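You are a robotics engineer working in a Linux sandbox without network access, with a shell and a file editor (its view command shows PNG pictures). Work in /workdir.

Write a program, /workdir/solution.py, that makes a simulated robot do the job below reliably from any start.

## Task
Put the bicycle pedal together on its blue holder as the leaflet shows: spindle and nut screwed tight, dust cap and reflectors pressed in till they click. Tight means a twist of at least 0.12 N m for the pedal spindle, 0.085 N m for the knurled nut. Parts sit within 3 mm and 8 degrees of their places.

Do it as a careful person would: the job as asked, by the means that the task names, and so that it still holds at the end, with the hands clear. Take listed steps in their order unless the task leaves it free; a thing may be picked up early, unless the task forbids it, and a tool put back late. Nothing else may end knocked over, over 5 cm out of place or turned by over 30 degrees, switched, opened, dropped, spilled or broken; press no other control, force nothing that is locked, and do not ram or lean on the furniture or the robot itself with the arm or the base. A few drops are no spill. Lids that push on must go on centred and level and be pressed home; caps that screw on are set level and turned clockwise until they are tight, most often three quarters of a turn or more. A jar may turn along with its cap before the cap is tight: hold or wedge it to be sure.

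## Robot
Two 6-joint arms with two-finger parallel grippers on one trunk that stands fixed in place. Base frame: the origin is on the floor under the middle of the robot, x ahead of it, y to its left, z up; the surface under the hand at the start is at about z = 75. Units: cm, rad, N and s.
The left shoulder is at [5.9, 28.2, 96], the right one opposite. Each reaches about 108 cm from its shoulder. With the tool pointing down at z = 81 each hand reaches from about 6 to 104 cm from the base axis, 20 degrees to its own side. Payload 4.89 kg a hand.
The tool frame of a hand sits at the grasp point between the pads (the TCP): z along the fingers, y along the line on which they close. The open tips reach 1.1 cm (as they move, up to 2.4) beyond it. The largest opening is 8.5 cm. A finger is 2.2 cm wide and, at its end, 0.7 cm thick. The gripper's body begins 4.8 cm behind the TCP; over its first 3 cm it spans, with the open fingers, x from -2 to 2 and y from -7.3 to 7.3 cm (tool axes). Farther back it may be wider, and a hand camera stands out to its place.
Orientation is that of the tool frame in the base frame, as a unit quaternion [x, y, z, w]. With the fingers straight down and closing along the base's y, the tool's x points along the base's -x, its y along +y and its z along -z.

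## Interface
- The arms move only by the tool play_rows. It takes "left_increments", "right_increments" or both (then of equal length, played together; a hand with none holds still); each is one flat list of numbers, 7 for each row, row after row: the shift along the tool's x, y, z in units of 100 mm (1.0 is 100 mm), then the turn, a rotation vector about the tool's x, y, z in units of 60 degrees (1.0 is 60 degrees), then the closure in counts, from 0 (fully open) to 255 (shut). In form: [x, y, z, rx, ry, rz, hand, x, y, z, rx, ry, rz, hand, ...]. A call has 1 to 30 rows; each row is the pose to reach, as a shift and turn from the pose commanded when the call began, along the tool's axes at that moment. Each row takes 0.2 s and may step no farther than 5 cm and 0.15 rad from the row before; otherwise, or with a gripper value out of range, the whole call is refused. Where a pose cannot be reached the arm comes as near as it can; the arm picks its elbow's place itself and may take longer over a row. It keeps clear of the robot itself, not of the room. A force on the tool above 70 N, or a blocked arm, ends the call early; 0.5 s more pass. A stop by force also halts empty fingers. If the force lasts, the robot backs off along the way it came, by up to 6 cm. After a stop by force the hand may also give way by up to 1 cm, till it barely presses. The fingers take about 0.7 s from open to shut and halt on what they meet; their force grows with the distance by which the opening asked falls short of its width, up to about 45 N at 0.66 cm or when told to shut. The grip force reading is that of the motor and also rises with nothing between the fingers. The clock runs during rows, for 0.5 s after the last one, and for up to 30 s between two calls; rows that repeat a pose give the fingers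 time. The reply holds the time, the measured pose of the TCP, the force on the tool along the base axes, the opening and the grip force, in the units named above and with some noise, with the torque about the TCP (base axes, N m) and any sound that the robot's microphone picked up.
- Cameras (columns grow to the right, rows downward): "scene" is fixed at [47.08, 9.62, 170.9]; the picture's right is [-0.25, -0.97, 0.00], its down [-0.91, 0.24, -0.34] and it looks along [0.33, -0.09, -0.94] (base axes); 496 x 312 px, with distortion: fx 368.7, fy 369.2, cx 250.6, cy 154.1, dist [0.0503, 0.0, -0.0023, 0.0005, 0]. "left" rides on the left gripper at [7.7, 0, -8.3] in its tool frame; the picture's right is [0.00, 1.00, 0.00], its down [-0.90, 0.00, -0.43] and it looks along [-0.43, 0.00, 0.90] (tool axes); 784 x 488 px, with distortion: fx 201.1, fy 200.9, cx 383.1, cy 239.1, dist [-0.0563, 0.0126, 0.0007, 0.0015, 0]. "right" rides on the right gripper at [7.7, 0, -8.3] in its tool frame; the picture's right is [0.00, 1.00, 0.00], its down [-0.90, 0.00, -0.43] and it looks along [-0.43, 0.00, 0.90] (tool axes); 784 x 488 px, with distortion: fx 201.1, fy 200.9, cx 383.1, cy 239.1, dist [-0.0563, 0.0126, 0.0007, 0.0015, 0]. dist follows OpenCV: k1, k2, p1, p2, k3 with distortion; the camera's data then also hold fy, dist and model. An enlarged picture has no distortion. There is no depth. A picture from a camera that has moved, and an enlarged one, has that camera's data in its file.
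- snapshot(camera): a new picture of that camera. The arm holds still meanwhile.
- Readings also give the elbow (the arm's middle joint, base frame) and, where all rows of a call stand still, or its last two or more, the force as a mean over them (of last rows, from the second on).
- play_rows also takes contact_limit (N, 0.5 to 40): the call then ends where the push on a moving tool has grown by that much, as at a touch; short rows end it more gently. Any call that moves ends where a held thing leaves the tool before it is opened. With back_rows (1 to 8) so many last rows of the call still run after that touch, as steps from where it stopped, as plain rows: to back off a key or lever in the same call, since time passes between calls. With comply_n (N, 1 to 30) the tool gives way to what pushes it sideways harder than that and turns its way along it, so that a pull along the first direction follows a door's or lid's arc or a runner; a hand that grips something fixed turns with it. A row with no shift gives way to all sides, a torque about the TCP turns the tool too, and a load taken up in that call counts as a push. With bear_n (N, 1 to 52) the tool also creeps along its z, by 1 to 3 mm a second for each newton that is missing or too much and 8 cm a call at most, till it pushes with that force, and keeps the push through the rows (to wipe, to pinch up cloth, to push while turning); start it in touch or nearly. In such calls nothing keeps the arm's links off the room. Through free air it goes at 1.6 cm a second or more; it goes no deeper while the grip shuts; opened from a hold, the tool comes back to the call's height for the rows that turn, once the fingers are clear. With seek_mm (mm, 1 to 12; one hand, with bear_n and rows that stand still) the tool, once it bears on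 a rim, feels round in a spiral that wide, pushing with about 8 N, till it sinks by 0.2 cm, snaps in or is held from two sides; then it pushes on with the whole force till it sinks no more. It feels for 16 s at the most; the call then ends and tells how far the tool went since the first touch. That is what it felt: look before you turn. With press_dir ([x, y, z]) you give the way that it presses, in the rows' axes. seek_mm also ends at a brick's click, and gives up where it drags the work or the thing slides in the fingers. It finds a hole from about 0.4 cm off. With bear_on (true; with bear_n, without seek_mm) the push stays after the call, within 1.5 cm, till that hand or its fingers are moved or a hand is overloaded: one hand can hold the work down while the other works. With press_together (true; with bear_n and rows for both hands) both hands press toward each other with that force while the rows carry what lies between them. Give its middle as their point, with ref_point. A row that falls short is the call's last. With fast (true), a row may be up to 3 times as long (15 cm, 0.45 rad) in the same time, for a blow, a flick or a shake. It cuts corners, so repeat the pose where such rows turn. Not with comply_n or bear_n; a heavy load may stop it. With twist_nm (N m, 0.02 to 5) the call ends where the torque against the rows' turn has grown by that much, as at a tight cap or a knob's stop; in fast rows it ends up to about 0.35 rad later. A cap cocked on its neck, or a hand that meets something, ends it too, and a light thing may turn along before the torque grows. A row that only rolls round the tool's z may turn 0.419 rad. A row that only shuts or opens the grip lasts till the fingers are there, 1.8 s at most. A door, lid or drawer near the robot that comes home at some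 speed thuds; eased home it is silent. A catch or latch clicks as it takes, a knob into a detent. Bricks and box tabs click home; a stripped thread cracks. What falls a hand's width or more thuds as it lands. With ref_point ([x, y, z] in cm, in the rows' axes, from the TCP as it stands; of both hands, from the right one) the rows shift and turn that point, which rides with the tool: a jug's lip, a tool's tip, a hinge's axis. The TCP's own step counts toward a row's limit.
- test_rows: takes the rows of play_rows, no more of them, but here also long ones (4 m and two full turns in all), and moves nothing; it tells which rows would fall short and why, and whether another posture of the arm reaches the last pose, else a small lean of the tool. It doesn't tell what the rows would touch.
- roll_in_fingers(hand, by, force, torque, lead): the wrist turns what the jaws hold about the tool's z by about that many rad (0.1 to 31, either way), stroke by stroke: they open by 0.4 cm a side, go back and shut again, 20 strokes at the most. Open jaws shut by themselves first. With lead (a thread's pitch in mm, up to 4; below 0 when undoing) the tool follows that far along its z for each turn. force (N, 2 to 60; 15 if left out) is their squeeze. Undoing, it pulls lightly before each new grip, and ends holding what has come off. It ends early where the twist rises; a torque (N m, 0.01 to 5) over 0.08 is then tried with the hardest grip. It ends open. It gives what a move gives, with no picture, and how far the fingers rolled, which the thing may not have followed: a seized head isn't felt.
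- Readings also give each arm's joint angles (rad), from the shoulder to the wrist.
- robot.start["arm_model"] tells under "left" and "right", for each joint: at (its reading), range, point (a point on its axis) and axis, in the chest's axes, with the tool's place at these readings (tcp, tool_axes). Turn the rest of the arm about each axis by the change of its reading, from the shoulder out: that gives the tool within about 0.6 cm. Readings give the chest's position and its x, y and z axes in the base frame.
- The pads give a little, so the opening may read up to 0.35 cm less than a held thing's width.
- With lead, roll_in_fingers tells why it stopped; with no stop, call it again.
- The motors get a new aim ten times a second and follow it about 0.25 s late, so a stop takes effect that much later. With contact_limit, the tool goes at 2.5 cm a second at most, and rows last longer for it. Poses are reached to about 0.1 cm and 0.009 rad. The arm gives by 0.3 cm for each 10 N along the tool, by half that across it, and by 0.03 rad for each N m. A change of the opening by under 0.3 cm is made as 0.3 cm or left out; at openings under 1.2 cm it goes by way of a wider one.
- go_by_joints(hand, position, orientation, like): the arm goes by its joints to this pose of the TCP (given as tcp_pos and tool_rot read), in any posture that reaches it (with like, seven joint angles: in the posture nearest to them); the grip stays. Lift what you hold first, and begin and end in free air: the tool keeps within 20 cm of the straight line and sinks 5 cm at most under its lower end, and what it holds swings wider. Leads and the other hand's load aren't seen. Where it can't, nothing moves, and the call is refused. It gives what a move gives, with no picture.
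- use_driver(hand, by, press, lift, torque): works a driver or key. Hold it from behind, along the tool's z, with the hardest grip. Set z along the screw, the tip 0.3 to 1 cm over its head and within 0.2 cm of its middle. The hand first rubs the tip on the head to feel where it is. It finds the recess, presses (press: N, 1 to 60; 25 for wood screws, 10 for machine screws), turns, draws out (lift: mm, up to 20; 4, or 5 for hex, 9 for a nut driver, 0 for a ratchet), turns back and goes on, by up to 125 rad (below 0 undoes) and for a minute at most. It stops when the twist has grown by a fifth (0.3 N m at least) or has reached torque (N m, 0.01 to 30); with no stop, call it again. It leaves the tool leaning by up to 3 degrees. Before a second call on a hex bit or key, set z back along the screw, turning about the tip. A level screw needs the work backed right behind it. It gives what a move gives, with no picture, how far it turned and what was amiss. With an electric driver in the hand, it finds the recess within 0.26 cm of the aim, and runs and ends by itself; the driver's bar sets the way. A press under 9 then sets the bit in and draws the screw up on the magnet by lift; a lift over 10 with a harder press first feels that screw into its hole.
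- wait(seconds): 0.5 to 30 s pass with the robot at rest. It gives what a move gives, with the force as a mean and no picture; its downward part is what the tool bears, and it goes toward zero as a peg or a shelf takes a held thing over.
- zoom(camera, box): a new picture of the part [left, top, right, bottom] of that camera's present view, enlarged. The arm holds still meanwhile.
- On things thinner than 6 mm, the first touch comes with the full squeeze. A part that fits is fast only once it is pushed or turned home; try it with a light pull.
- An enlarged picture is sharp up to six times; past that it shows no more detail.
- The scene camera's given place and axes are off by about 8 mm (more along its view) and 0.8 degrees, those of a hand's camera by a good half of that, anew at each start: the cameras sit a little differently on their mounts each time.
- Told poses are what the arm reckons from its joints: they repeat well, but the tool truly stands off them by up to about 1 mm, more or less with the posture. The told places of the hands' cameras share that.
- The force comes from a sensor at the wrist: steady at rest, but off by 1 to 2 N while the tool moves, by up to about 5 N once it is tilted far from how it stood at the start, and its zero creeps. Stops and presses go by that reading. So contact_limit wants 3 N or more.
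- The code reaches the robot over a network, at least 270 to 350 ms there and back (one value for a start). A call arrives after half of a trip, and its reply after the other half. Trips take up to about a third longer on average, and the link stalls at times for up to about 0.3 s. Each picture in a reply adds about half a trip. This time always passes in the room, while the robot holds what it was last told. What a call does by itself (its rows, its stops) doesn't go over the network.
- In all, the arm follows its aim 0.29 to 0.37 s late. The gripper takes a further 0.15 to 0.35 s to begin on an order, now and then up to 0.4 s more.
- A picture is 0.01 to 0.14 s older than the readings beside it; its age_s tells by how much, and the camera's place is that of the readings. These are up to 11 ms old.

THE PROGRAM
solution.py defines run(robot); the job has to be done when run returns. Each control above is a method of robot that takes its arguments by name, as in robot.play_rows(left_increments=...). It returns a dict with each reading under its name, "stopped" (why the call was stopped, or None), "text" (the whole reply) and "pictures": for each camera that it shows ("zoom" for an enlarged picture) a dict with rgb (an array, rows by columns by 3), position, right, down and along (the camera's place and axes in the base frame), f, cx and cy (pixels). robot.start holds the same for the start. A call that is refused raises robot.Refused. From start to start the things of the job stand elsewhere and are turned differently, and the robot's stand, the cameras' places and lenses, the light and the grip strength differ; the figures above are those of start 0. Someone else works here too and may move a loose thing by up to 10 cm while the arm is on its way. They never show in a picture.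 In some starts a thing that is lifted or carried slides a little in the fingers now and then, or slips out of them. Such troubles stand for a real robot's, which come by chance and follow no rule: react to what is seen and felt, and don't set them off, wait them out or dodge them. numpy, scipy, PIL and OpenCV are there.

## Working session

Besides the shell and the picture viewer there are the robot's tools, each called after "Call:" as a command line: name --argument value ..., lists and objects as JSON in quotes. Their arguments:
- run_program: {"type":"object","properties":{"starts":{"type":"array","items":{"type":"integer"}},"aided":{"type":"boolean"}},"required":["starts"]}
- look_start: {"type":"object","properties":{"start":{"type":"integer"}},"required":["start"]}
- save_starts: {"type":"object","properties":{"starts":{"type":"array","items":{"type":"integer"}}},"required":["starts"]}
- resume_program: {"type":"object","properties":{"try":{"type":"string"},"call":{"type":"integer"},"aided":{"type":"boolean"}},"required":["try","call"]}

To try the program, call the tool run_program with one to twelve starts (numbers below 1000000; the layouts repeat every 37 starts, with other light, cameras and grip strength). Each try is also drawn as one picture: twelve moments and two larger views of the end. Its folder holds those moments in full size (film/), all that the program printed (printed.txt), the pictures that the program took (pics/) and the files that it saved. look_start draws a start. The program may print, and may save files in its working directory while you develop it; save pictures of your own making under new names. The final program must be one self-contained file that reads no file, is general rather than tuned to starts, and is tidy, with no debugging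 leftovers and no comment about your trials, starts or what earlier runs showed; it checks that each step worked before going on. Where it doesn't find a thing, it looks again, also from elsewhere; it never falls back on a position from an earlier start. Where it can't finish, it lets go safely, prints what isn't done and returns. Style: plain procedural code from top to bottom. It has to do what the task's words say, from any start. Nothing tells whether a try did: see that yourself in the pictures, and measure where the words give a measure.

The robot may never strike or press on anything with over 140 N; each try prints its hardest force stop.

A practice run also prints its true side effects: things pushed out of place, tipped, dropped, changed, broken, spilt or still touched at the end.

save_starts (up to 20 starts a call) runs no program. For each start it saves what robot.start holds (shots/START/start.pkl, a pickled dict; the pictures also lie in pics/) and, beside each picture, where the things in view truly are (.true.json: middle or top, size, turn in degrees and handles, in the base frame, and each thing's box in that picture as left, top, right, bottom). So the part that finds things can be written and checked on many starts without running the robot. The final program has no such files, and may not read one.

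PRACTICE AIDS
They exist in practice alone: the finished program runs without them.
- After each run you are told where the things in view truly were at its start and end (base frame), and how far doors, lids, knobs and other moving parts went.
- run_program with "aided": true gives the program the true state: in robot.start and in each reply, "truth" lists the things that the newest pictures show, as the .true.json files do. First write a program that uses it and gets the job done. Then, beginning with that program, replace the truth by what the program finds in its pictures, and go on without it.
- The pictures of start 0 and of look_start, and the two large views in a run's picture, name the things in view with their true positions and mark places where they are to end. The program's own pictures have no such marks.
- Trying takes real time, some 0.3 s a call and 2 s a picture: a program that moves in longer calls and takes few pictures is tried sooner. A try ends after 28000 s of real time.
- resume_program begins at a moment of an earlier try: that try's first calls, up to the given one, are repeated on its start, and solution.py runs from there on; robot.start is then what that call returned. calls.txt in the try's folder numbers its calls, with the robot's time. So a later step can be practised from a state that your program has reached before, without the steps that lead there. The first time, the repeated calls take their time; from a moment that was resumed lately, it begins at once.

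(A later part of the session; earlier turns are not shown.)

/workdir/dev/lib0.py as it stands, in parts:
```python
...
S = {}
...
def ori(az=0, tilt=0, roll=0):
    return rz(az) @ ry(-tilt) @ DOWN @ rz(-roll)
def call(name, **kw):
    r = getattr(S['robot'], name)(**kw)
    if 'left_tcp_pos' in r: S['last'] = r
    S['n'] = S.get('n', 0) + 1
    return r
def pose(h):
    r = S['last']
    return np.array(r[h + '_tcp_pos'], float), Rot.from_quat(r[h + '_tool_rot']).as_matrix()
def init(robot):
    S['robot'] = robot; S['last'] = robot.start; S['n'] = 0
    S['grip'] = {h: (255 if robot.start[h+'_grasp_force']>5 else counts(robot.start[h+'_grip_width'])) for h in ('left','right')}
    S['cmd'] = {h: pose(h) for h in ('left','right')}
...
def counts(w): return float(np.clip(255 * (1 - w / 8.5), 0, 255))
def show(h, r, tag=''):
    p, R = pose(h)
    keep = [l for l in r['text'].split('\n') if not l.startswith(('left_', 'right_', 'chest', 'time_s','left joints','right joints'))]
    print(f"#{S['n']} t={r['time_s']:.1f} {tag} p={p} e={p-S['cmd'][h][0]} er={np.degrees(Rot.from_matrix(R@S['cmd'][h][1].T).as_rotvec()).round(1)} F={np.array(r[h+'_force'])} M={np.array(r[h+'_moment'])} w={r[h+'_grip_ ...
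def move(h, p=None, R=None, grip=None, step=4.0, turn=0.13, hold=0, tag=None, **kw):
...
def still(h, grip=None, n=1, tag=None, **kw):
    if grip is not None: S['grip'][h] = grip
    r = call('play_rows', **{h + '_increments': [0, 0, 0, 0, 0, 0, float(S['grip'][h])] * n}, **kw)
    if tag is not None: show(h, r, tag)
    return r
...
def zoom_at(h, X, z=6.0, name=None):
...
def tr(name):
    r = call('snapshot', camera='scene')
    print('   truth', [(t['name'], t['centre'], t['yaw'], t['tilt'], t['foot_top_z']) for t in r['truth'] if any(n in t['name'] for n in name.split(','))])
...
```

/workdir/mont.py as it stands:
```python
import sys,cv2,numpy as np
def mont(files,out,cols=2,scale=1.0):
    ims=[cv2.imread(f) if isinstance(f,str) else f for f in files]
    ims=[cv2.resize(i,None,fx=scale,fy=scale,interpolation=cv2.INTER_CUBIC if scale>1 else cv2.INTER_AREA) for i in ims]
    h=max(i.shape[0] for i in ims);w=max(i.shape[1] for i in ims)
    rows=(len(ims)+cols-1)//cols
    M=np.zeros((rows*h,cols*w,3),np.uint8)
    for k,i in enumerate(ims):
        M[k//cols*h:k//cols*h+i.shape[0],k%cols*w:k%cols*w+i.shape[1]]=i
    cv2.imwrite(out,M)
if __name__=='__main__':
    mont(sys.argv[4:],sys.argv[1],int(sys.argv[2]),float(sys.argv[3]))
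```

View /workdir/pics/m.png

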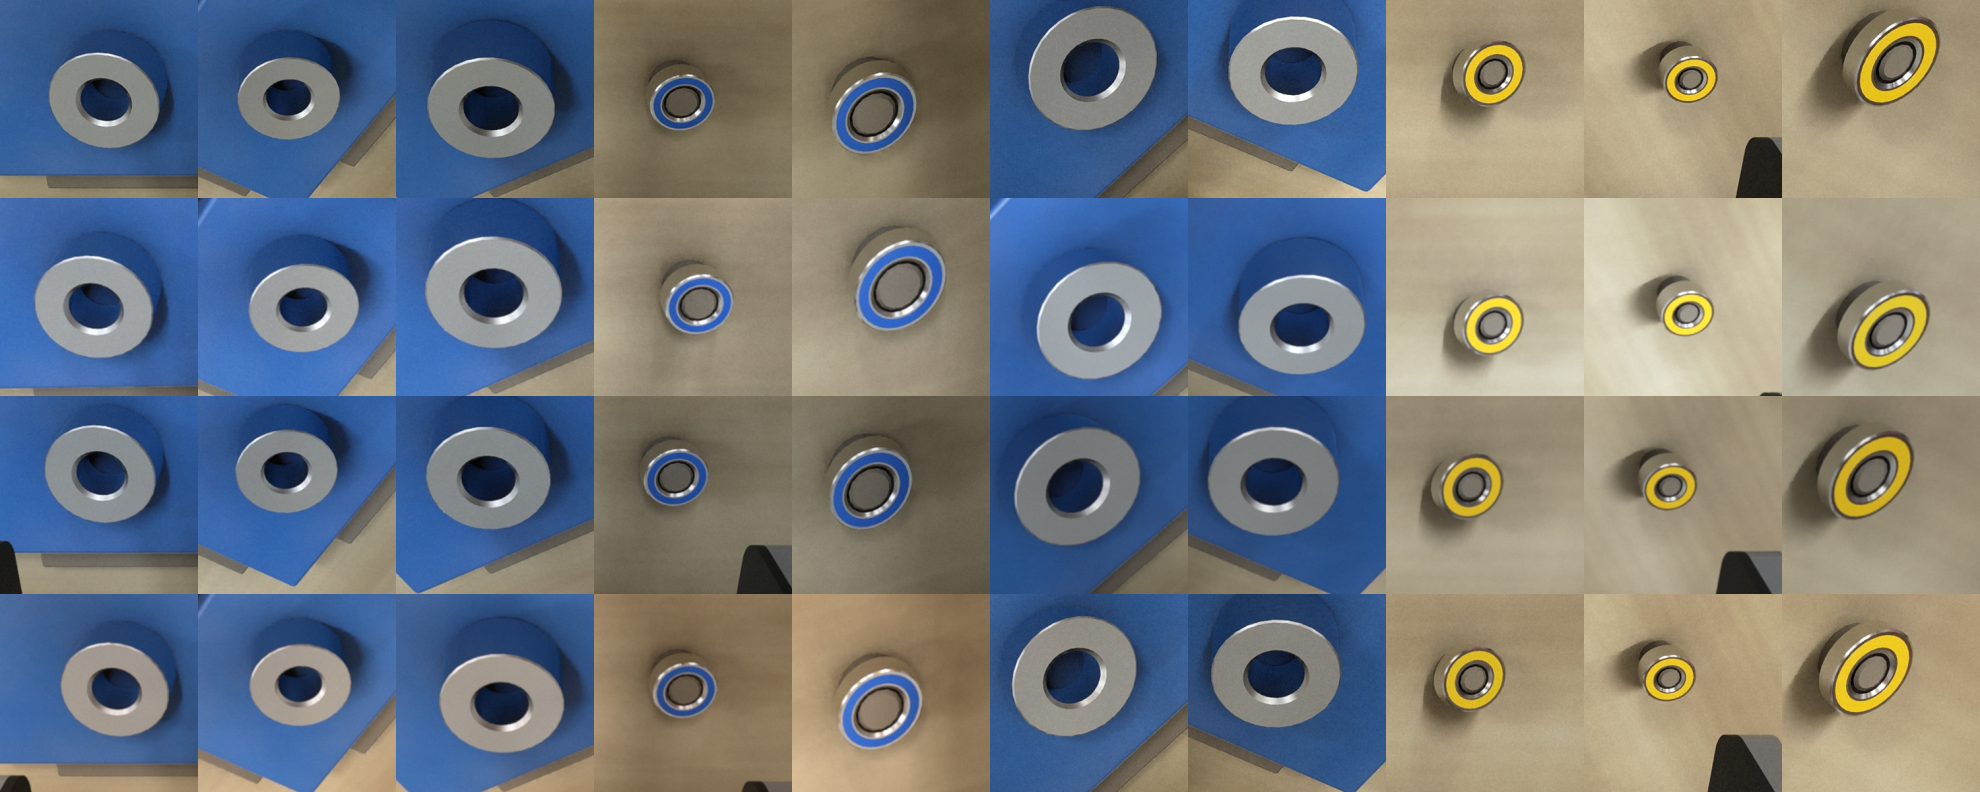

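View /workdir/pics/m2.png

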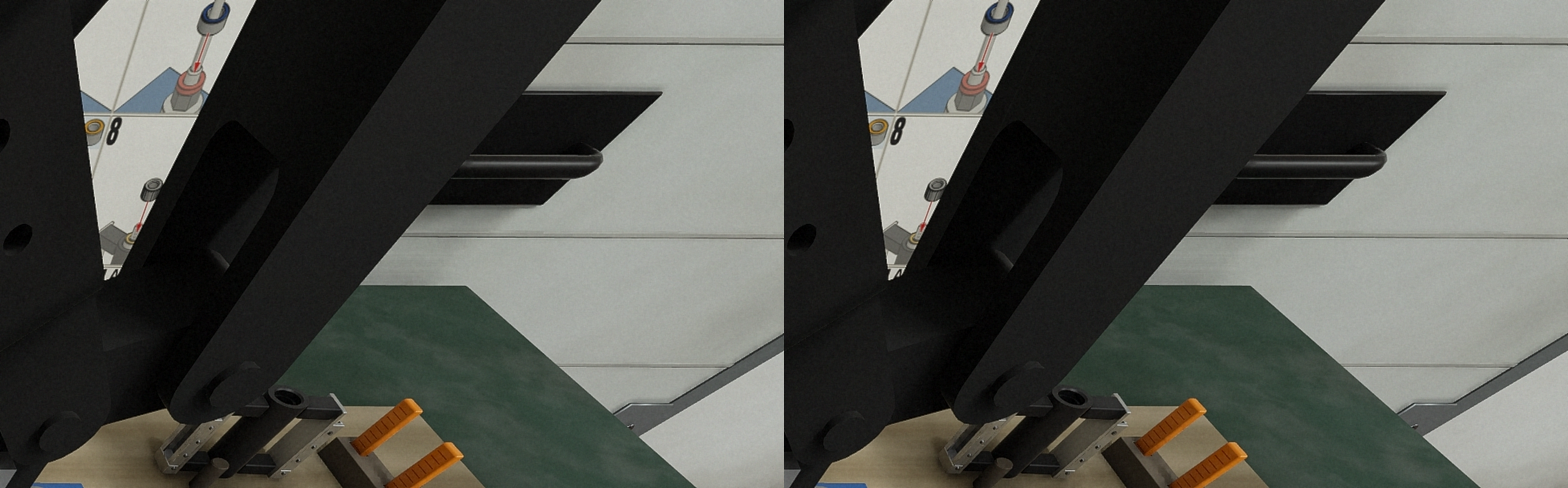

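```bash
cd /workdir/dev; cat > ba.py <<'E'
import pickle,cv2,numpy as np,sys
from scipy.optimize import least_squares
from scipy.spatial.transform import Rotation as Rot
from scipy.ndimage import map_coordinates, gaussian_filter1d
np.set_printoptions(precision=3, suppress=True, linewidth=200)
def feat(rgb,k):
    r,g,b=[rgb[...,i].astype(np.float32) for i in range(3)]
    return {'boss':r-b,'blue':b-r,'yellow':(r+g)/2-b}[k]
def edge(pic,k):
    f=feat(pic['rgb'],k); r,g,b=[pic['rgb'][...,i].astype(np.float32) for i in range(3)]
    if k=='boss': m=(b-r)/(b+r+1)<0.2
    elif k=='blue': m=(b-r)/(b+r+1)>0.2
    else: m=(r-b)/(b+r+1)>0.45
    cs,_=cv2.findContours(m.astype(np.uint8),cv2.RETR_LIST,cv2.CHAIN_APPROX_NONE)
    best=None
    for c in cs:
        if len(c)<100: continue
        e=cv2.fitEllipse(c); a=np.pi*e[1][0]*e[1][1]/4
        if abs(cv2.contourArea(c)/a-1)<0.03 and np.hypot(e[0][0]-392,e[0][1]-244)<120 and (best is None or a>best[0]): best=a,e
    e=best[1]; t=np.linspace(0,2*np.pi,120,endpoint=False); A=np.radians(e[2]); Q=np.array([[np.cos(A),-np.sin(A)],[np.sin(A),np.cos(A)]])
    P=np.array(e[0])+(np.c_[e[1][0]/2*np.cos(t),e[1][1]/2*np.sin(t)])@Q.T
    N=np.c_[np.cos(t)/e[1][0],np.sin(t)/e[1][1]]@Q.T; N/=np.linalg.norm(N,axis=1)[:,None]
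    s=np.arange(-6,6.01,.25); X=P[:,None]+s[None,:,None]*N[:,None]
    v=map_coordinates(f,[X[...,1],X[...,0]],order=1); g=-gaussian_filter1d(v,4,axis=1,order=1)
    i=np.clip(g.argmax(1),1,len(s)-2); j=np.arange(len(t)); a,b,c=g[j,i-1],g[j,i],g[j,i+1]
    o=s[i]+.25*(a-c)/(2*(a-2*b+c)-1e-9)
    return P+o[:,None]*N
def rays(pic,uv):
    return np.c_[(uv[:,0]-pic['cx'])/pic['f'],(uv[:,1]-pic['cy'])/pic['f'],np.ones(len(uv))]
if __name__=='__main__':
  for st in (0,6,16,18):
    D=pickle.load(open(f'../runs/007_start{st}/cal.pkl','rb'))
    for h in ('left','right'):
        obs=[]
        for hh,k,X,pic,ps,q,cmd in D:
            if hh!=h: continue
            try: uv=edge(pic,'boss' if k==0 else 'blue' if h=='left' else 'yellow')
            except Exception as e: print('skip'); continue
            C=np.array([pic['right'],pic['down'],pic['along']]).T
            obs.append((k,X,pic['position'],C,rays(pic,uv),ps))
        T0=[[o[1] for o in obs if o[0]==k][0] for k in (0,1)]
        def res(x,per=False):
            dR=Rot.from_rotvec(x[3:6]).as_matrix(); out=[]
            for k,X,c,C,d,ps in obs:
                T=T0[k]+x[6+4*k:9+4*k]; rad=x[9+4*k]
                c2=c+C@x[:3]; w=d@(C@dR).T
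                P=c2+w*((T[2]-c2[2])/w[:,2])[:,None]
                e=P[:,:2]-T[:2]; n=np.linalg.norm(e,axis=1)
                if per:
                    out.append(np.linalg.lstsq(np.c_[e/n[:,None],np.ones(len(n))],n-rad,rcond=None)[0])
                else: out.append(n-rad)
            return np.array(out) if per else np.concatenate(out)
        x=np.zeros(14); x[9]=1.6;x[13]=0.9
        s=least_squares(res,x); s=least_squares(res,s.x,loss='soft_l1',f_scale=0.01); x=s.x
        print(st,h,'cam',x[:3],np.degrees(x[3:6]),'boss',x[6:10],'ring',x[10:14],'rms',np.std(s.fun).round(4))
        print(np.round(res(x,True).T*10,2))
E
python3 ba.py; python3 - <<'E'
import pickle,numpy as np
from scipy.spatial.transform import Rotation as Rot
D=pickle.load(open('/workdir/runs/007_start0/cal.pkl','rb'))
for h in ('left','right'):
    a=[];b=[]
    for hh,k,X,pic,ps,q,cmd in D:
        if hh!=h: continue
        C=np.array([pic['right'],pic['down'],pic['along']]).T
        a.append(ps[1].T@(pic['position']-ps[0])); b.append(ps[1].T@C)
    print(np.mean(a,0),np.std(a,0),np.mean(b,0).round(4))
print({k:v for k,v in pic.items() if k!='rgb'})
E
```

```text
0 left cam [ 0.232 -0.377 -0.293] [-0.307 -0.121 -0.082] boss [-0.056  0.092  0.035  1.697] ring [-0.043  0.075  0.096  0.986] rms 0.009
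[[ 0.2  -0.07  0.11  0.01 -0.12  0.09 -0.19 -0.02  0.09 -0.12  0.02  0.  ]
 [ 0.03 -0.02  0.08 -0.   -0.03 -0.01 -0.02 -0.01  0.02 -0.03 -0.01  0.02]
 [ 0.    0.02 -0.02 -0.05 -0.01  0.04 -0.    0.03  0.02 -0.   -0.01 -0.  ]]
0 right cam [0.018 0.444 0.333] [-0.405 -0.245  0.16 ] boss [-0.099  0.032  0.083  1.695] ring [-0.053  0.047  0.081  0.791] rms 0.0119
[[-0.19  0.03  0.03 -0.08  0.15 -0.3   0.11  0.09 -0.02  0.23 -0.   -0.08]
 [ 0.03 -0.02  0.03 -0.13 -0.01  0.03  0.15 -0.05 -0.02  0.16 -0.03 -0.02]
 [-0.03  0.    0.02 -0.01  0.01 -0.02  0.02 -0.   -0.01  0.    0.01 -0.  ]]
6 left cam [-0.194 -0.141  1.168] [0.263 0.412 0.71 ] boss [ 0.092 -0.026  0.043  1.702] ring [ 0.098 -0.027  0.092  0.986] rms 0.0098
[[-0.01  0.01 -0.14  0.1   0.09 -0.19  0.    0.09 -0.07  0.12 -0.17  0.1 ]
 [-0.07  0.03 -0.04 -0.08 -0.02  0.07  0.03  0.07 -0.01 -0.07  0.07  0.02]
 [ 0.02  0.02 -0.03 -0.04  0.02  0.02 -0.02  0.03 -0.   -0.01 -0.    0.01]]
6 right cam [-0.487 -0.464 -0.278] [0.325 0.173 0.078] boss [0.068 0.108 0.071 1.71 ] ring [0.063 0.107 0.103 0.795] rms 0.0103
[[ 0.05 -0.06  0.23 -0.07 -0.16  0.05  0.08 -0.07 -0.08  0.09 -0.08  0.04]
 [ 0.02  0.09 -0.08 -0.06  0.08 -0.05  0.12 -0.08  0.01  0.01  0.06 -0.06]
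 [ 0.   -0.04  0.05 -0.02 -0.02  0.02  0.04 -0.02 -0.05 -0.01  0.06  0.  ]]
16 left cam [ 0.14   0.421 -0.487] [-0.054  0.339 -0.142] boss [-0.064  0.065 -0.1    1.703] ring [-0.026  0.084 -0.021  0.989] rms 0.0132
[[ 0.05  0.02  0.07  0.05 -0.11  0.17 -0.01 -0.3   0.28 -0.07  0.04 -0.22]
 [ 0.08  0.04  0.06  0.06 -0.01 -0.12 -0.15  0.01 -0.08  0.15 -0.04 -0.05]
 [ 0.03  0.03  0.   -0.04 -0.02  0.05 -0.03  0.02  0.01 -0.   -0.01 -0.01]]
16 right cam [0.299 0.157 0.427] [-0.092  0.236  0.089] boss [ 0.091 -0.018 -0.018  1.714] ring [ 0.041 -0.031  0.095  0.794] rms 0.0077
[[-0.01  0.05 -0.12  0.05  0.07 -0.07 -0.05  0.04 -0.06  0.05 -0.02  0.03]
 [-0.02  0.08 -0.08  0.07  0.03 -0.05  0.01 -0.02 -0.    0.    0.05 -0.05]
 [ 0.   -0.05  0.03  0.04 -0.   -0.    0.01 -0.   -0.03 -0.01  0.03  0.  ]]
18 left cam [ 0.185 -0.162 -0.809] [-0.341 -0.572  0.027] boss [0.077 0.119 0.074 1.705] ring [0.069 0.136 0.084 0.984] rms 0.0098
[[ 0.13 -0.13 -0.05 -0.    0.13 -0.01 -0.16  0.06 -0.03 -0.02  0.11 -0.04]
 [-0.05 -0.11 -0.08  0.17  0.03  0.01  0.    0.05  0.02 -0.   -0.08  0.04]
 [ 0.01 -0.02 -0.03 -0.07  0.02  0.06 -0.03  0.03 -0.01 -0.02  0.01  0.03]]
18 right cam [0.275 0.386 0.194] [-0.108  0.186  0.014] boss [ 0.016  0.023 -0.04   1.708] ring [-0.027 -0.018  0.069  0.792] rms 0.0098
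[[-0.09  0.28 -0.02 -0.01 -0.06  0.    0.07 -0.02  0.1  -0.16  0.13 -0.08]
 [-0.02 -0.17 -0.07  0.02  0.04  0.04  0.04  0.03  0.01 -0.04  0.01  0.01]
 [-0.03 -0.02  0.02 -0.01 -0.01  0.01  0.03 -0.01 -0.01 -0.    0.02 -0.01]]
[ 7.7113098   0.04304499 -8.38844866] [0.0411427  0.03848672 0.02387724] [[-1.800e-03 -9.023e-01 -4.311e-01]
 [ 1.000e+00 -1.800e-03 -3.000e-04]
 [-5.000e-04 -4.311e-01  9.023e-01]]
[ 7.69697876 -0.01845324 -8.38180021] [0.02524809 0.03704046 0.03698888] [[-1.000e-03 -9.026e-01 -4.305e-01]
 [ 1.000e+00 -7.000e-04 -1.000e-03]
 [ 6.000e-04 -4.305e-01  9.026e-01]]
{'position': array([ 76.1 , -21.68,  97.37]), 'right': array([-0.3443,  0.9388,  0.0032]), 'down': array([0.5975, 0.2164, 0.7721]), 'along': array([ 0.7242,  0.2677, -0.6355]), 'f': 1073.2, 'cx': -309.8, 'cy': 950.0, 'age_s': 0.039}
```

```bash
cd /workdir/dev; python3 - <<'E'
s=open('lib0.py').read()
s=s.replace("S = {}\n","S = {}\nLOG=open('log.txt','w')\ndef print(*a): LOG.write(' '.join(str(x) for x in a)+'\\n'); LOG.flush()\n",1)
s=s.replace("stop={r['stopped']} {keep}","{str(r['stopped'])[:60]} {[k[:90] for k in keep if not k.startswith('stopped')]}")
open('lib0.py','w').write(s)
E
cat > e5.py <<'E'
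def at(h,G,R,zg,**kw): return move(h,np.array(G,float)-R[:,2]*zg,R,**kw)
def transfer(h,name,src,w,zg,Rs,Rd,H,ztop,zend,obs,lim=4):
    src=np.array(src,float); H=np.array(H,float)
    at(h,[*S['cmd'][h][0][:2],92],S['cmd'][h][1],zg)
    at(h,[*src[:2],91],Rs,zg,grip=counts(w+1.2))
    at(h,src,Rs,zg,tag='at '+name)
    zoom_at(h,src,6,name+'0')
    still(h,255,tag='grip')
    at(h,[*src[:2],ztop+0.7],Rs,zg,step=3,tag='lift')
    at(h,[*H[:2],ztop+0.7],Rd,zg,tag='over')
    zoom_at(h,[*H[:2],89.5],6,name+'1')
    at(h,[*H[:2],zend],Rd,zg,step=0.5,contact_limit=lim,tag='down')
    zoom_at(obs,[*H[:2],82 if zend<86 else 87],6,name+'2')
def release(h,name,w,obs,z=82):
    still(h,counts(w+1.0),tag='open')
    p,R=S['cmd'][h]
    move(h,[*p[:2],93])
    zoom_at(obs,[84,4,z],6,name+'3')
    tr(name)
def run(robot):
    init(robot)
    h='left'; o=np.array([-0.05,0.08,0.05]); H=np.array([84,4,0])+o
    still(h,counts(2.0))
    move(h,[84,4,94]); move(h,[80,10,94],ori(0,0))
    zoom_at('right',[84,4,81],6,'sp_lo'); zoom_at('right',[84,4,87],6,'sp_hi')
    transfer(h,'seal',[78,26,77.4]+o,2.3,1.9,ori(0,25),ori(-25,25),H,89.4,80.5,'right')
    release(h,'seal',2.3,'right')
    transfer(h,'large',[87,33,77.4]+o,2.2,1.9,ori(0,25),ori(-25,25),H,89.6,81,'right')
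    release(h,'large',2.2,'right')
    transfer(h,'sleeve',[92.5,2.4,80.2]+o,1.4,1.2,ori(-40,15),ori(-25,15),H,93.2,85,'right')
    release(h,'sleeve',1.4,'right',85)
    zoom_at(h,[84,4,88],6,'sleeve4')
    move(h,[80,22,93],ori(-60,20),grip=0)
    h='right'; o=np.array([-0.08,0.03,0.08]); H=np.array([84,4,0])+o
    move(h,[80,-14,94],ori(0,0))
    zoom_at('left',[84,-14,102],2.5,'g1')
    move(h,[80,-14,94],ori(-60,0),grip=counts(3))
    zoom_at('left',[84,-14,102],2.5,'g2')
    move(h,[80,-14,94],ori(30,0))
    zoom_at('left',[84,-14,102],2.5,'g3')
    transfer(h,'body',[92.3,-15.6,81.3]+o,2.8,1.4,ori(86,15),ori(90,15),H,94.5,85,'left')
    release(h,'body',2.8,'left',85)
    transfer(h,'small',[78,-9,77.4]+o,1.8,2.0,ori(25,10),ori(25,10),H,89.6,86,'left')
    release(h,'small',1.8,'left',87)
    zoom_at(h,[84,4,88],6,'small4')
    transfer(h,'nut',[78,-17,77.25]+o,1.7,2.1,ori(70,10),ori(70,10),H,89.6,86,'left')
    tr('nut,body,small')
E
cat lib0.py e5.py > ../solution.py
```

```text
(no output)
```

Call:
resume_program --try "runs/005_start0" --call 34 --aided true

```text
start 0: the program ran to its end; ended at 365 s after 95 calls; force stops 0; side effects: pd nut is still touched; picture: runs/008_start0/film.png
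truly, at the start (base frame, cm): seal ring middle [78.0, 26.0, 77.4], turned -90.0 degrees; large bearing middle [87.0, 33.0, 77.4], turned -90.0 degrees; spacer sleeve middle [92.5, 2.4, 78.7], turned -162.0 degrees; pedal body middle [92.3, -15.6, 79.2], turned 86.0 degrees; small bearing middle [78.0, -9.0, 77.4], turned -90.0 degrees; pedal spindle middle [87.0, 19.0, 82.0], turned -90.0 degrees; knurled nut middle [78.0, -17.0, 77.2], turned -90.0 degrees; dust cap middle [75.7, -31.9, 77.2], turned -161.0 degrees; pedal reflector middle [87.5, -26.0, 79.1], turned -90.0 degrees; pedal reflector middle [92.5, -26.0, 79.1], turned -90.0 degrees; pedal holder middle [84.0, 4.0, 78.0], turned -90.0 degrees; pedal project board middle [84.0, 4.0, 76.7], turned -90.0 degrees
truly, at the end (base frame, cm): seal ring middle [84.0, 4.0, 81.2], turned -113.0 degrees; large bearing middle [83.9, 4.1, 82.4], turned -115.0 degrees; spacer sleeve middle [84.0, 4.0, 85.4], turned -149.0 degrees; pedal body middle [84.0, 4.0, 85.6], turned 90.0 degrees; small bearing middle [84.1, 4.0, 89.3], turned -89.0 degrees; pedal spindle middle [84.0, 4.0, 83.9], turned -78.0 degrees; knurled nut middle [84.0, 3.8, 90.2], turned -90.0 degrees; dust cap middle [75.7, -31.9, 77.2], turned -161.0 degrees; pedal reflector middle [87.5, -26.0, 79.1], turned -90.0 degrees; pedal reflector middle [92.5, -26.0, 79.1], turned -90.0 degrees; pedal holder middle [84.0, 4.0, 78.0], turned -90.0 degrees; pedal project board middle [84.0, 4.0, 76.7], turned -90.0 degrees; pedal leaflet middle [112.5, 7.5, 88.3], turned -91.0 degrees
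```

```bash
cd /workdir; cat $(ls -d runs/* | tail -1)/log.txt | cut -c1-260 | sed 's/er=[^]]*\]//; s/None \[\]//'
```

```text
#8 t=234.2 at seal p=[77.08 26.05 79.18] e=[-0.067 -0.03   0.008]  F=[ 0.1 -0.5 -0.9] M=[ 0.09 -0.06 -0.01] w=3.56 g=0.1 
#10 t=236.6 grip p=[77.07 26.04 79.16] e=[-0.077 -0.04  -0.012]  F=[ 0.  -0.8 -0.5] M=[ 0.12 -0.05  0.  ] w=2.28 g=44.6 
#11 t=238.7 lift p=[77.1  26.05 91.76] e=[-0.047 -0.03  -0.062]  F=[ 0.3 -0.6 -1.5] M=[ 0.11 -0.06 -0.03] w=2.28 g=44.9 
#12 t=241.0 over p=[83.24  4.42 91.86] e=[0.018 0.001 0.038]  F=[ 1.1 -0.7 -1.4] M=[0.07 0.09 0.  ] w=2.28 g=44.8 
#14 t=246.1 down p=[83.2   4.42 83.89] e=[0. 0. 0.]  F=[ 0.8 -0.6 -0.4] M=[ 0.08  0.15 -0.01] w=2.28 g=44.9 stopped in row 19 (left hand): the force on the tool changed []
#16 t=248.3 open p=[83.21  4.42 83.93] e=[0.01 0.   0.04]  F=[ 1.1 -1.  -0.9] M=[0.13 0.11 0.02] w=3.28 g=0.1 
   truth [('seal ring', [84.0, 4.0, 81.2], -113.0, 0, [81.0, 81.4])]
#22 t=257.6 at large p=[86.32 32.94 79.25] e=[ 0.173 -0.14   0.078]  F=[ 0.6 -0.6 -0.4] M=[ 0.1   0.02 -0.01] w=3.28 g=0.0 
#24 t=260.7 grip p=[86.33 33.06 79.26] e=[ 0.183 -0.02   0.088]  F=[ 0.4 -0.6 -0.6] M=[ 0.1  -0.01 -0.01] w=2.2 g=44.7 
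#25 t=262.7 lift p=[86.25 33.07 92.11] e=[ 0.103 -0.01   0.088]  F=[ 0.  -0.9 -1.5] M=[ 0.14 -0.11 -0.01] w=2.2 g=45.3 
#26 t=265.3 over p=[83.22  4.33 92.07] e=[-0.002 -0.089  0.048]  F=[ 0.6 -0.4 -1.1] M=[0.05 0.04 0.  ] w=2.2 g=44.4 
#28 t=270.3 down p=[83.32  4.36 84.31] e=[0. 0. 0.]  F=[ 2.4 -1.6  0. ] M=[0.1  0.08 0.  ] w=2.2 g=44.5 stopped in row 18 (left hand): the force on the tool changed []
#30 t=272.4 open p=[83.17  4.42 84.35] e=[-0.15  0.06  0.04]  F=[ 0.9 -0.9 -0.5] M=[0.12 0.1  0.01] w=3.16 g=0.0 
   truth [('large bearing', [83.9, 4.1, 82.4], -115.0, 10, [81.8, 82.9])]
#36 t=279.8 at sleeve p=[92.09  2.73 81.47] e=[-0.122  0.05   0.061]  F=[ 1.3 -0.8 -0.2] M=[0.11 0.19 0.  ] w=2.56 g=0.0 
#38 t=281.9 grip p=[92.09  2.73 81.46] e=[-0.122  0.05   0.051]  F=[ 1.  -0.3  0. ] M=[ 0.04  0.15 -0.01] w=1.4 g=44.8 
#39 t=283.9 lift p=[92.05  2.74 95.11] e=[-0.162  0.06   0.051]  F=[ 0.8 -0.6 -1.4] M=[ 0.08  0.08 -0.01] w=1.4 g=44.6 
#40 t=285.5 over p=[83.56  4.23 95.07] e=[-0.109  0.019  0.011]  F=[ 1.1 -0.7 -1.3] M=[0.11 0.13 0.  ] w=1.4 g=44.2 
#42 t=290.2 down p=[83.52  4.23 88.17] e=[0. 0. 0.]  F=[ 0.8 -0.4  0.5] M=[0.06 0.1  0.01] w=1.4 g=44.9 stopped in row 16 (left hand): the force on the tool changed []
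#44 t=292.3 open p=[83.52  4.23 88.17] e=[0. 0. 0.]  F=[ 1.3 -0.6 -0.2] M=[0.1  0.19 0.01] w=2.37 g=0.0 
   truth [('spacer sleeve', [84.0, 4.0, 85.4], -146.0, 1, [82.9, 87.9])]
#58 t=313.8 at body p=[ 92.2  -15.94  82.74] e=[ 0.005 -0.009  0.008]  F=[0.2 0.5 0.9] M=[-0.14  0.01  0.02] w=3.96 g=0.1 
#60 t=316.1 grip p=[ 92.18 -15.94  82.76] e=[-0.015 -0.009  0.028]  F=[0.4 0.5 1.2] M=[-0.13  0.04  0.02] w=2.8 g=44.7 
#61 t=318.1 lift p=[ 92.23 -15.91  96.61] e=[0.035 0.021 0.058]  F=[-0.1  0.3 -1.3] M=[-0.08 -0.01 -0.01] w=2.8 g=44.8 
#62 t=320.6 over p=[83.93  3.68 96.61] e=[0.01  0.012 0.058]  F=[-0.6  0.3 -1.2] M=[-0.06 -0.09 -0.02] w=2.8 g=44.7 
#64 t=325.4 down p=[83.92  3.69 89.18] e=[0. 0. 0.]  F=[-0.3  0.4  1.1] M=[-0.07 -0.01  0.01] w=2.8 g=44.7 stopped in row 17 (right hand): the force on the tool change []
#66 t=327.6 open p=[83.92  3.69 89.18] e=[0. 0. 0.]  F=[-0.2  0.2  0.8] M=[-0.07 -0.03  0.  ] w=3.84 g=0.0 
   truth [('pedal body', [84.0, 4.0, 85.6], 90.0, 2, [82.4, 88.8])]
#72 t=335.6 at small p=[77.53 -9.15 79.55] e=[-0.075 -0.033  0.1  ]  F=[0.2 0.5 0. ] M=[-0.09  0.02  0.01] w=3.04 g=0.1 
#74 t=338.0 grip p=[77.52 -9.15 79.55] e=[-0.085 -0.033  0.1  ]  F=[0.4 0.1 0.4] M=[-0.04  0.06  0.03] w=1.76 g=44.5 
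#75 t=340.0 lift p=[77.59 -9.11 92.35] e=[-0.015  0.007  0.08 ]  F=[ 0.1  0.3 -0.1] M=[-0.07  0.01 -0.01] w=1.76 g=44.8 
#76 t=341.8 over p=[83.61  3.9  92.32] e=[0.005 0.017 0.05 ]  F=[-0.2  0.2 -0.1] M=[-0.06 -0.04  0.01] w=1.76 g=44.6 
#78 t=344.0 down p=[83.56  3.9  91.51] e=[0. 0. 0.]  F=[-1.3  0.1  1.3] M=[-0.1   0.04  0.01] w=1.76 g=44.3 stopped in row 4 (right hand): the force on the tool changed []
#80 t=346.2 open p=[83.64  3.88 91.56] e=[ 0.08 -0.02  0.05]  F=[-0.3  0.1  0.4] M=[-0.03 -0.03  0.02] w=2.84 g=0.1 
   truth [('small bearing', [84.1, 4.0, 89.4], -89.0, 1, [88.9, 89.8])]
#87 t=354.5 at nut p=[ 77.83 -17.3   79.31] e=[ 0.035  0.013 -0.088]  F=[0.  0.3 0.2] M=[-0.08  0.01  0.02] w=2.84 g=0.0 
#89 t=356.9 grip p=[ 77.84 -17.3   79.4 ] e=[0.045 0.013 0.002]  F=[0.  0.3 0.4] M=[-0.07  0.01  0.01] w=1.68 g=44.8 
#90 t=358.9 lift p=[ 77.87 -17.33  92.34] e=[ 0.075 -0.017 -0.028]  F=[ 0.1  0.4 -0.2] M=[-0.06  0.02  0.  ] w=1.68 g=44.5 
#91 t=362.0 over p=[83.83  3.57 92.4 ] e=[ 0.035 -0.117  0.032]  F=[-0.2 -0.1  0. ] M=[-0.01 -0.02  0.02] w=1.68 g=44.6 
#93 t=363.9 down p=[83.83  3.55 92.35] e=[0. 0. 0.]  F=[0.  0.2 0.4] M=[-0.07  0.02  0.02] w=1.68 g=44.5 stopped in row 2 (right hand): the force on the tool changed []
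   truth [('pedal body', [84.0, 4.0, 85.6], 90.0, 2, [82.4, 88.8]), ('small bearing', [84.1, 4.0, 89.3], -89.0, 0, [88.9, 89.8]), ('knurled nut', [84.0, 3.9, 90.2], -90.0, 0, [89.8, 90.7])]
```

```bash
cd /workdir; cat > pk.py <<'E'
import sys,pickle,cv2,numpy as np
from mont import mont
# pk.py run cols scale crop names...
run,cols,sc,crop=sys.argv[1],int(sys.argv[2]),float(sys.argv[3]),int(sys.argv[4])
ims=[]
for n in sys.argv[5:]:
    im=pickle.load(open(f'runs/{run}/{n}.pkl','rb'))[0]['rgb'][::-1,::-1,::-1]
    im=im[:,crop:784-crop].copy(); cv2.putText(im,n,(5,20),0,0.7,(255,0,255),2); ims.append(im)
mont(ims,'pics/m.png',cols,sc)
E
python3 pk.py 008_start0 5 0.85 160 sp_lo sp_hi seal0 seal1 seal2 seal3 large1 large2 large3 sleeve1 sleeve2 sleeve3 sleeve4 body0 body1 body2 body3 small2 nut1 nut2; cp pics/m.png pics/m2.png; python3 pk.py 008_start0 3 0.8 0 g1 g2 g3
```

```text
(no output)
```

View /workdir/pics/m2.png

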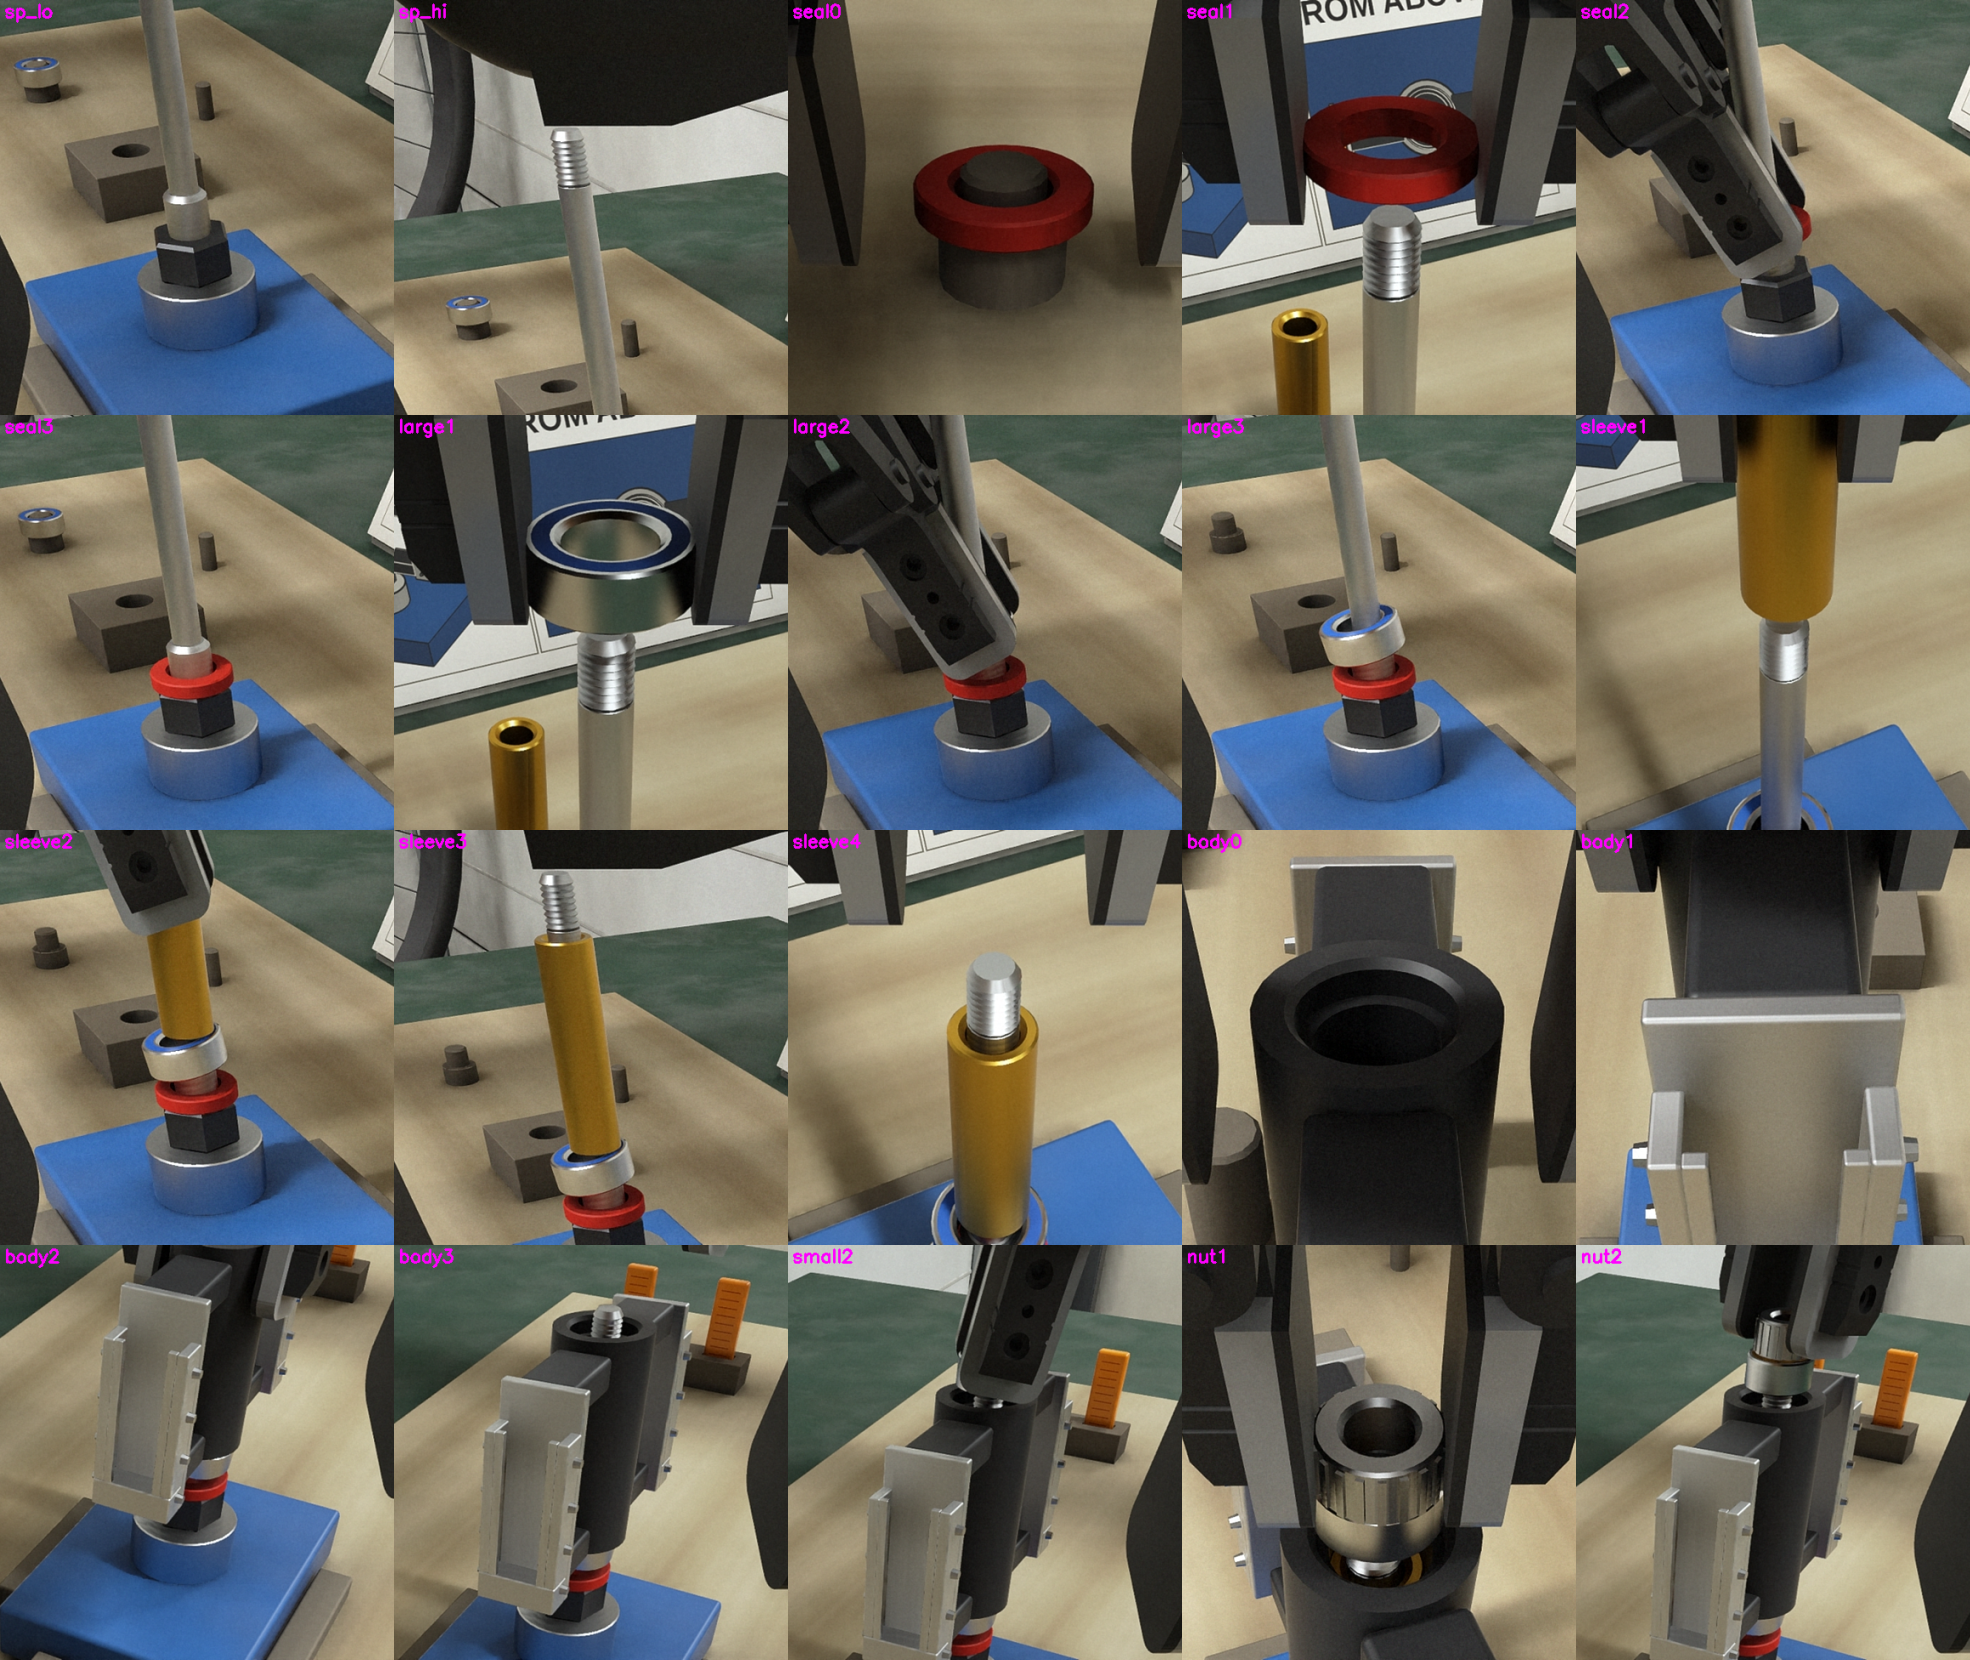

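View /workdir/pics/m.png

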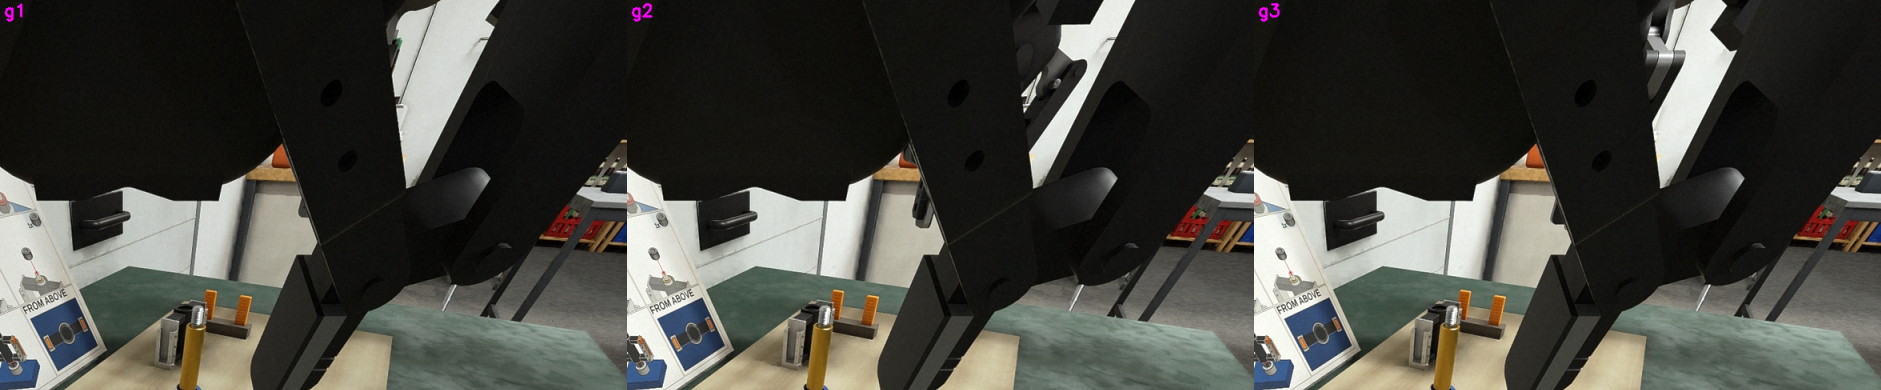

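```bash
cd /workdir/dev; cat > e6.py <<'E'
def run(robot):
    init(robot)
    h='left'
    P=np.array([83,5,96.]); R=ori(-25,15)
    move(h,P,R,tag='a')
    still(h,tag='s'); still(h,tag='s')
    for ax in range(3):
        out=[]
        for d in [.02,.02,.02,.02,.05,.05,-.02,-.02,-.02,-.02,-.05,-.05,-.05,.05]:
            P[ax]+=d; move(h,P,R); out.append(np.round((pose(h)[0]-[83,5,96])*10,1))
        print('axis',ax); print(np.array(out).T)
    out=[]
    for k in range(8):
        P[2]-=0.6; move(h,P,R,step=0.3); out.append(np.r_[np.round((pose(h)[0]-P)*10,1),np.degrees(Rot.from_matrix(pose(h)[1]@R.T).as_rotvec()).round(1)])
    print('descent'); print(np.array(out).T)
    move(h,[66,22,96],ori(-80,75))
    for nm,az,g in (('a',10,0),('b',100,counts(3)),('c',10,counts(3)),('d',10,255)):
        move('right',[69,-4,90],ori(az,0),grip=g,hold=4)
        pic=zoom_at(h,[69,-4,96],2.6,'grip'+nm)
        pickle.dump((pic,pose('right')),open('grip'+nm+'.pkl','wb'))
    move(h,[60,30,100],ori(0,0))
    h='right'
    move(h,[88,-33,90],ori(0,0),grip=0); move(h,[90,-31,83],ori(90,20))
    zoom_at(h,[90,-26,80],4,'reflback')
    move(h,[88,-33,90],ori(0,0)); move(h,[93,-3,92],ori(0,60))
    call('snapshot',camera='right')
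    zoom_at(h,[106,-3,80],3,'leaf1'); zoom_at(h,[106,7,80],5,'leaf2'); zoom_at(h,[106,-6,80],5,'leaf3')
    print([t for t in call('snapshot',camera='right')['truth'] if 'leaf' in t['name']])
E
cat lib0.py e6.py > ../solution.py
```

```text
(no output)
```

Call:
run_program --starts '[0]' --aided true

```text
start 0: the program ran to its end; ended at 108 s after 73 calls; force stops 0; side effects: none; picture: runs/009_start0/film.png
truly, at the start (base frame, cm): seal ring middle [78.0, 26.0, 77.4], turned -90.0 degrees; large bearing middle [87.0, 33.0, 77.4], turned -90.0 degrees; spacer sleeve middle [92.5, 2.4, 78.7], turned -162.0 degrees; pedal body middle [92.3, -15.6, 79.2], turned 86.0 degrees; small bearing middle [78.0, -9.0, 77.4], turned -90.0 degrees; pedal spindle middle [87.0, 19.0, 82.0], turned -90.0 degrees; knurled nut middle [78.0, -17.0, 77.2], turned -90.0 degrees; dust cap middle [75.7, -31.9, 77.2], turned -161.0 degrees; pedal reflector middle [87.5, -26.0, 79.1], turned -90.0 degrees; pedal reflector middle [92.5, -26.0, 79.1], turned -90.0 degrees; pedal holder middle [84.0, 4.0, 78.0], turned -90.0 degrees; pedal project board middle [84.0, 4.0, 76.7], turned -90.0 degrees
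truly, at the end (base frame, cm): seal ring middle [78.0, 26.0, 77.4], turned -90.0 degrees; large bearing middle [87.0, 33.0, 77.4], turned -90.0 degrees; spacer sleeve middle [92.5, 2.4, 78.7], turned -162.0 degrees; pedal body middle [92.3, -15.6, 79.2], turned 86.0 degrees; small bearing middle [78.0, -9.0, 77.4], turned -90.0 degrees; pedal spindle middle [87.0, 19.0, 82.0], turned -90.0 degrees; knurled nut middle [78.0, -17.0, 77.2], turned -90.0 degrees; dust cap middle [75.7, -31.9, 77.2], turned -161.0 degrees; pedal reflector middle [87.5, -26.0, 79.1], turned -90.0 degrees; pedal reflector middle [92.5, -26.0, 79.1], turned -90.0 degrees; pedal holder middle [84.0, 4.0, 78.0], turned -90.0 degrees; pedal project board middle [84.0, 4.0, 76.7], turned -90.0 degrees; pedal leaflet middle [112.5, 7.5, 88.3], turned -91.0 degrees
```

```bash
cd /workdir; d=$(ls runs | tail -1); cat runs/$d/log.txt | cut -c1-260 ; python3 pk.py $d 2 1 0 gripa gripb gripc gripd reflback leaf1 leaf2 leaf3
```

```text
#1 t=2.8 a p=[83.03  5.01 95.96] e=[ 0.03  0.01 -0.04] er=[-0.2  0.2  0. ] F=[ 0.2  0.1 -0.9] M=[-0.03 -0.01 -0.01] w=8.53 g=0.1 None []
#2 t=4.0 s p=[83.02  5.05 95.98] e=[ 0.02  0.05 -0.02] er=[-0.2  0.1  0. ] F=[ 0.2  0.1 -0.9] M=[-0.03  0.   -0.01] w=8.53 g=0.0 None []
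#3 t=5.2 s p=[83.02  5.05 95.97] e=[ 0.02  0.05 -0.03] er=[-0.2  0.1  0. ] F=[ 0.4  0.1 -0.8] M=[-0.03  0.02 -0.01] w=8.53 g=0.1 None []
axis 0
[[ 0.2  0.2  0.2  0.9  0.9  1.7  1.8  1.8  1.   1.   1.  -0.1 -0.1 -0.1]
 [ 0.5  0.5  0.5  0.2  0.3 -0.1 -0.1 -0.1  0.2  0.2  0.2  0.6  0.6  0.6]
 [-0.3 -0.3 -0.3  0.6  0.7  0.5  0.6  0.6  0.7  0.7  0.7  0.8  0.8  0.8]]
axis 1
[[-0.1 -0.1 -0.1 -0.1  0.3  0.3  0.3  0.3  0.3  0.3  0.  -0.1 -0.1 -0.1]
 [ 0.5  0.6  0.6  0.6  1.6  1.5  1.5  1.5  1.5  1.5  0.8 -0.1 -0.1 -0.1]
 [ 0.8  0.8  0.8  0.8 -0.4 -0.4 -0.4 -0.4 -0.4 -0.4  0.6  0.3  0.3  0.3]]
axis 2
[[-0.1 -0.1 -0.1 -0.1 -0.1 -0.3 -0.3 -0.1 -0.1 -0.1 -0.1 -0.1 -0.2 -0.2]
 [-0.1 -0.1 -0.1  0.   0.   0.1  0.1  0.   0.   0.  -0.2 -0.2 -0.1 -0.1]
 [ 0.3  0.3  0.3  1.4  1.4  2.3  2.4  1.5  1.5  1.5  0.4  0.8 -0.4 -0.3]]
descent
[[-0.2 -0.4 -0.1 -0.1  0.  -0.2 -0.2 -0.1]
 [-0.1  0.1  0.3  0.1  0.2  0.2  0.2  0.2]
 [ 0.1  0.2  0.7  0.4  0.3  0.3  0.4  0.5]
 [-0.2 -0.2 -0.2 -0.2 -0.2 -0.2 -0.2 -0.2]
 [ 0.2  0.1  0.1  0.2  0.1  0.2  0.1  0.1]
 [ 0.   0.   0.   0.   0.   0.   0.   0. ]]
[{'name': 'pedal leaflet', 'centre': [112.5, 7.5, 88.3], 'size': [42.0, 19.3, 26.5], 'yaw': -91.0, 'tilt': 0, 'foot_top_z': [75.0, 101.5]}]
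```

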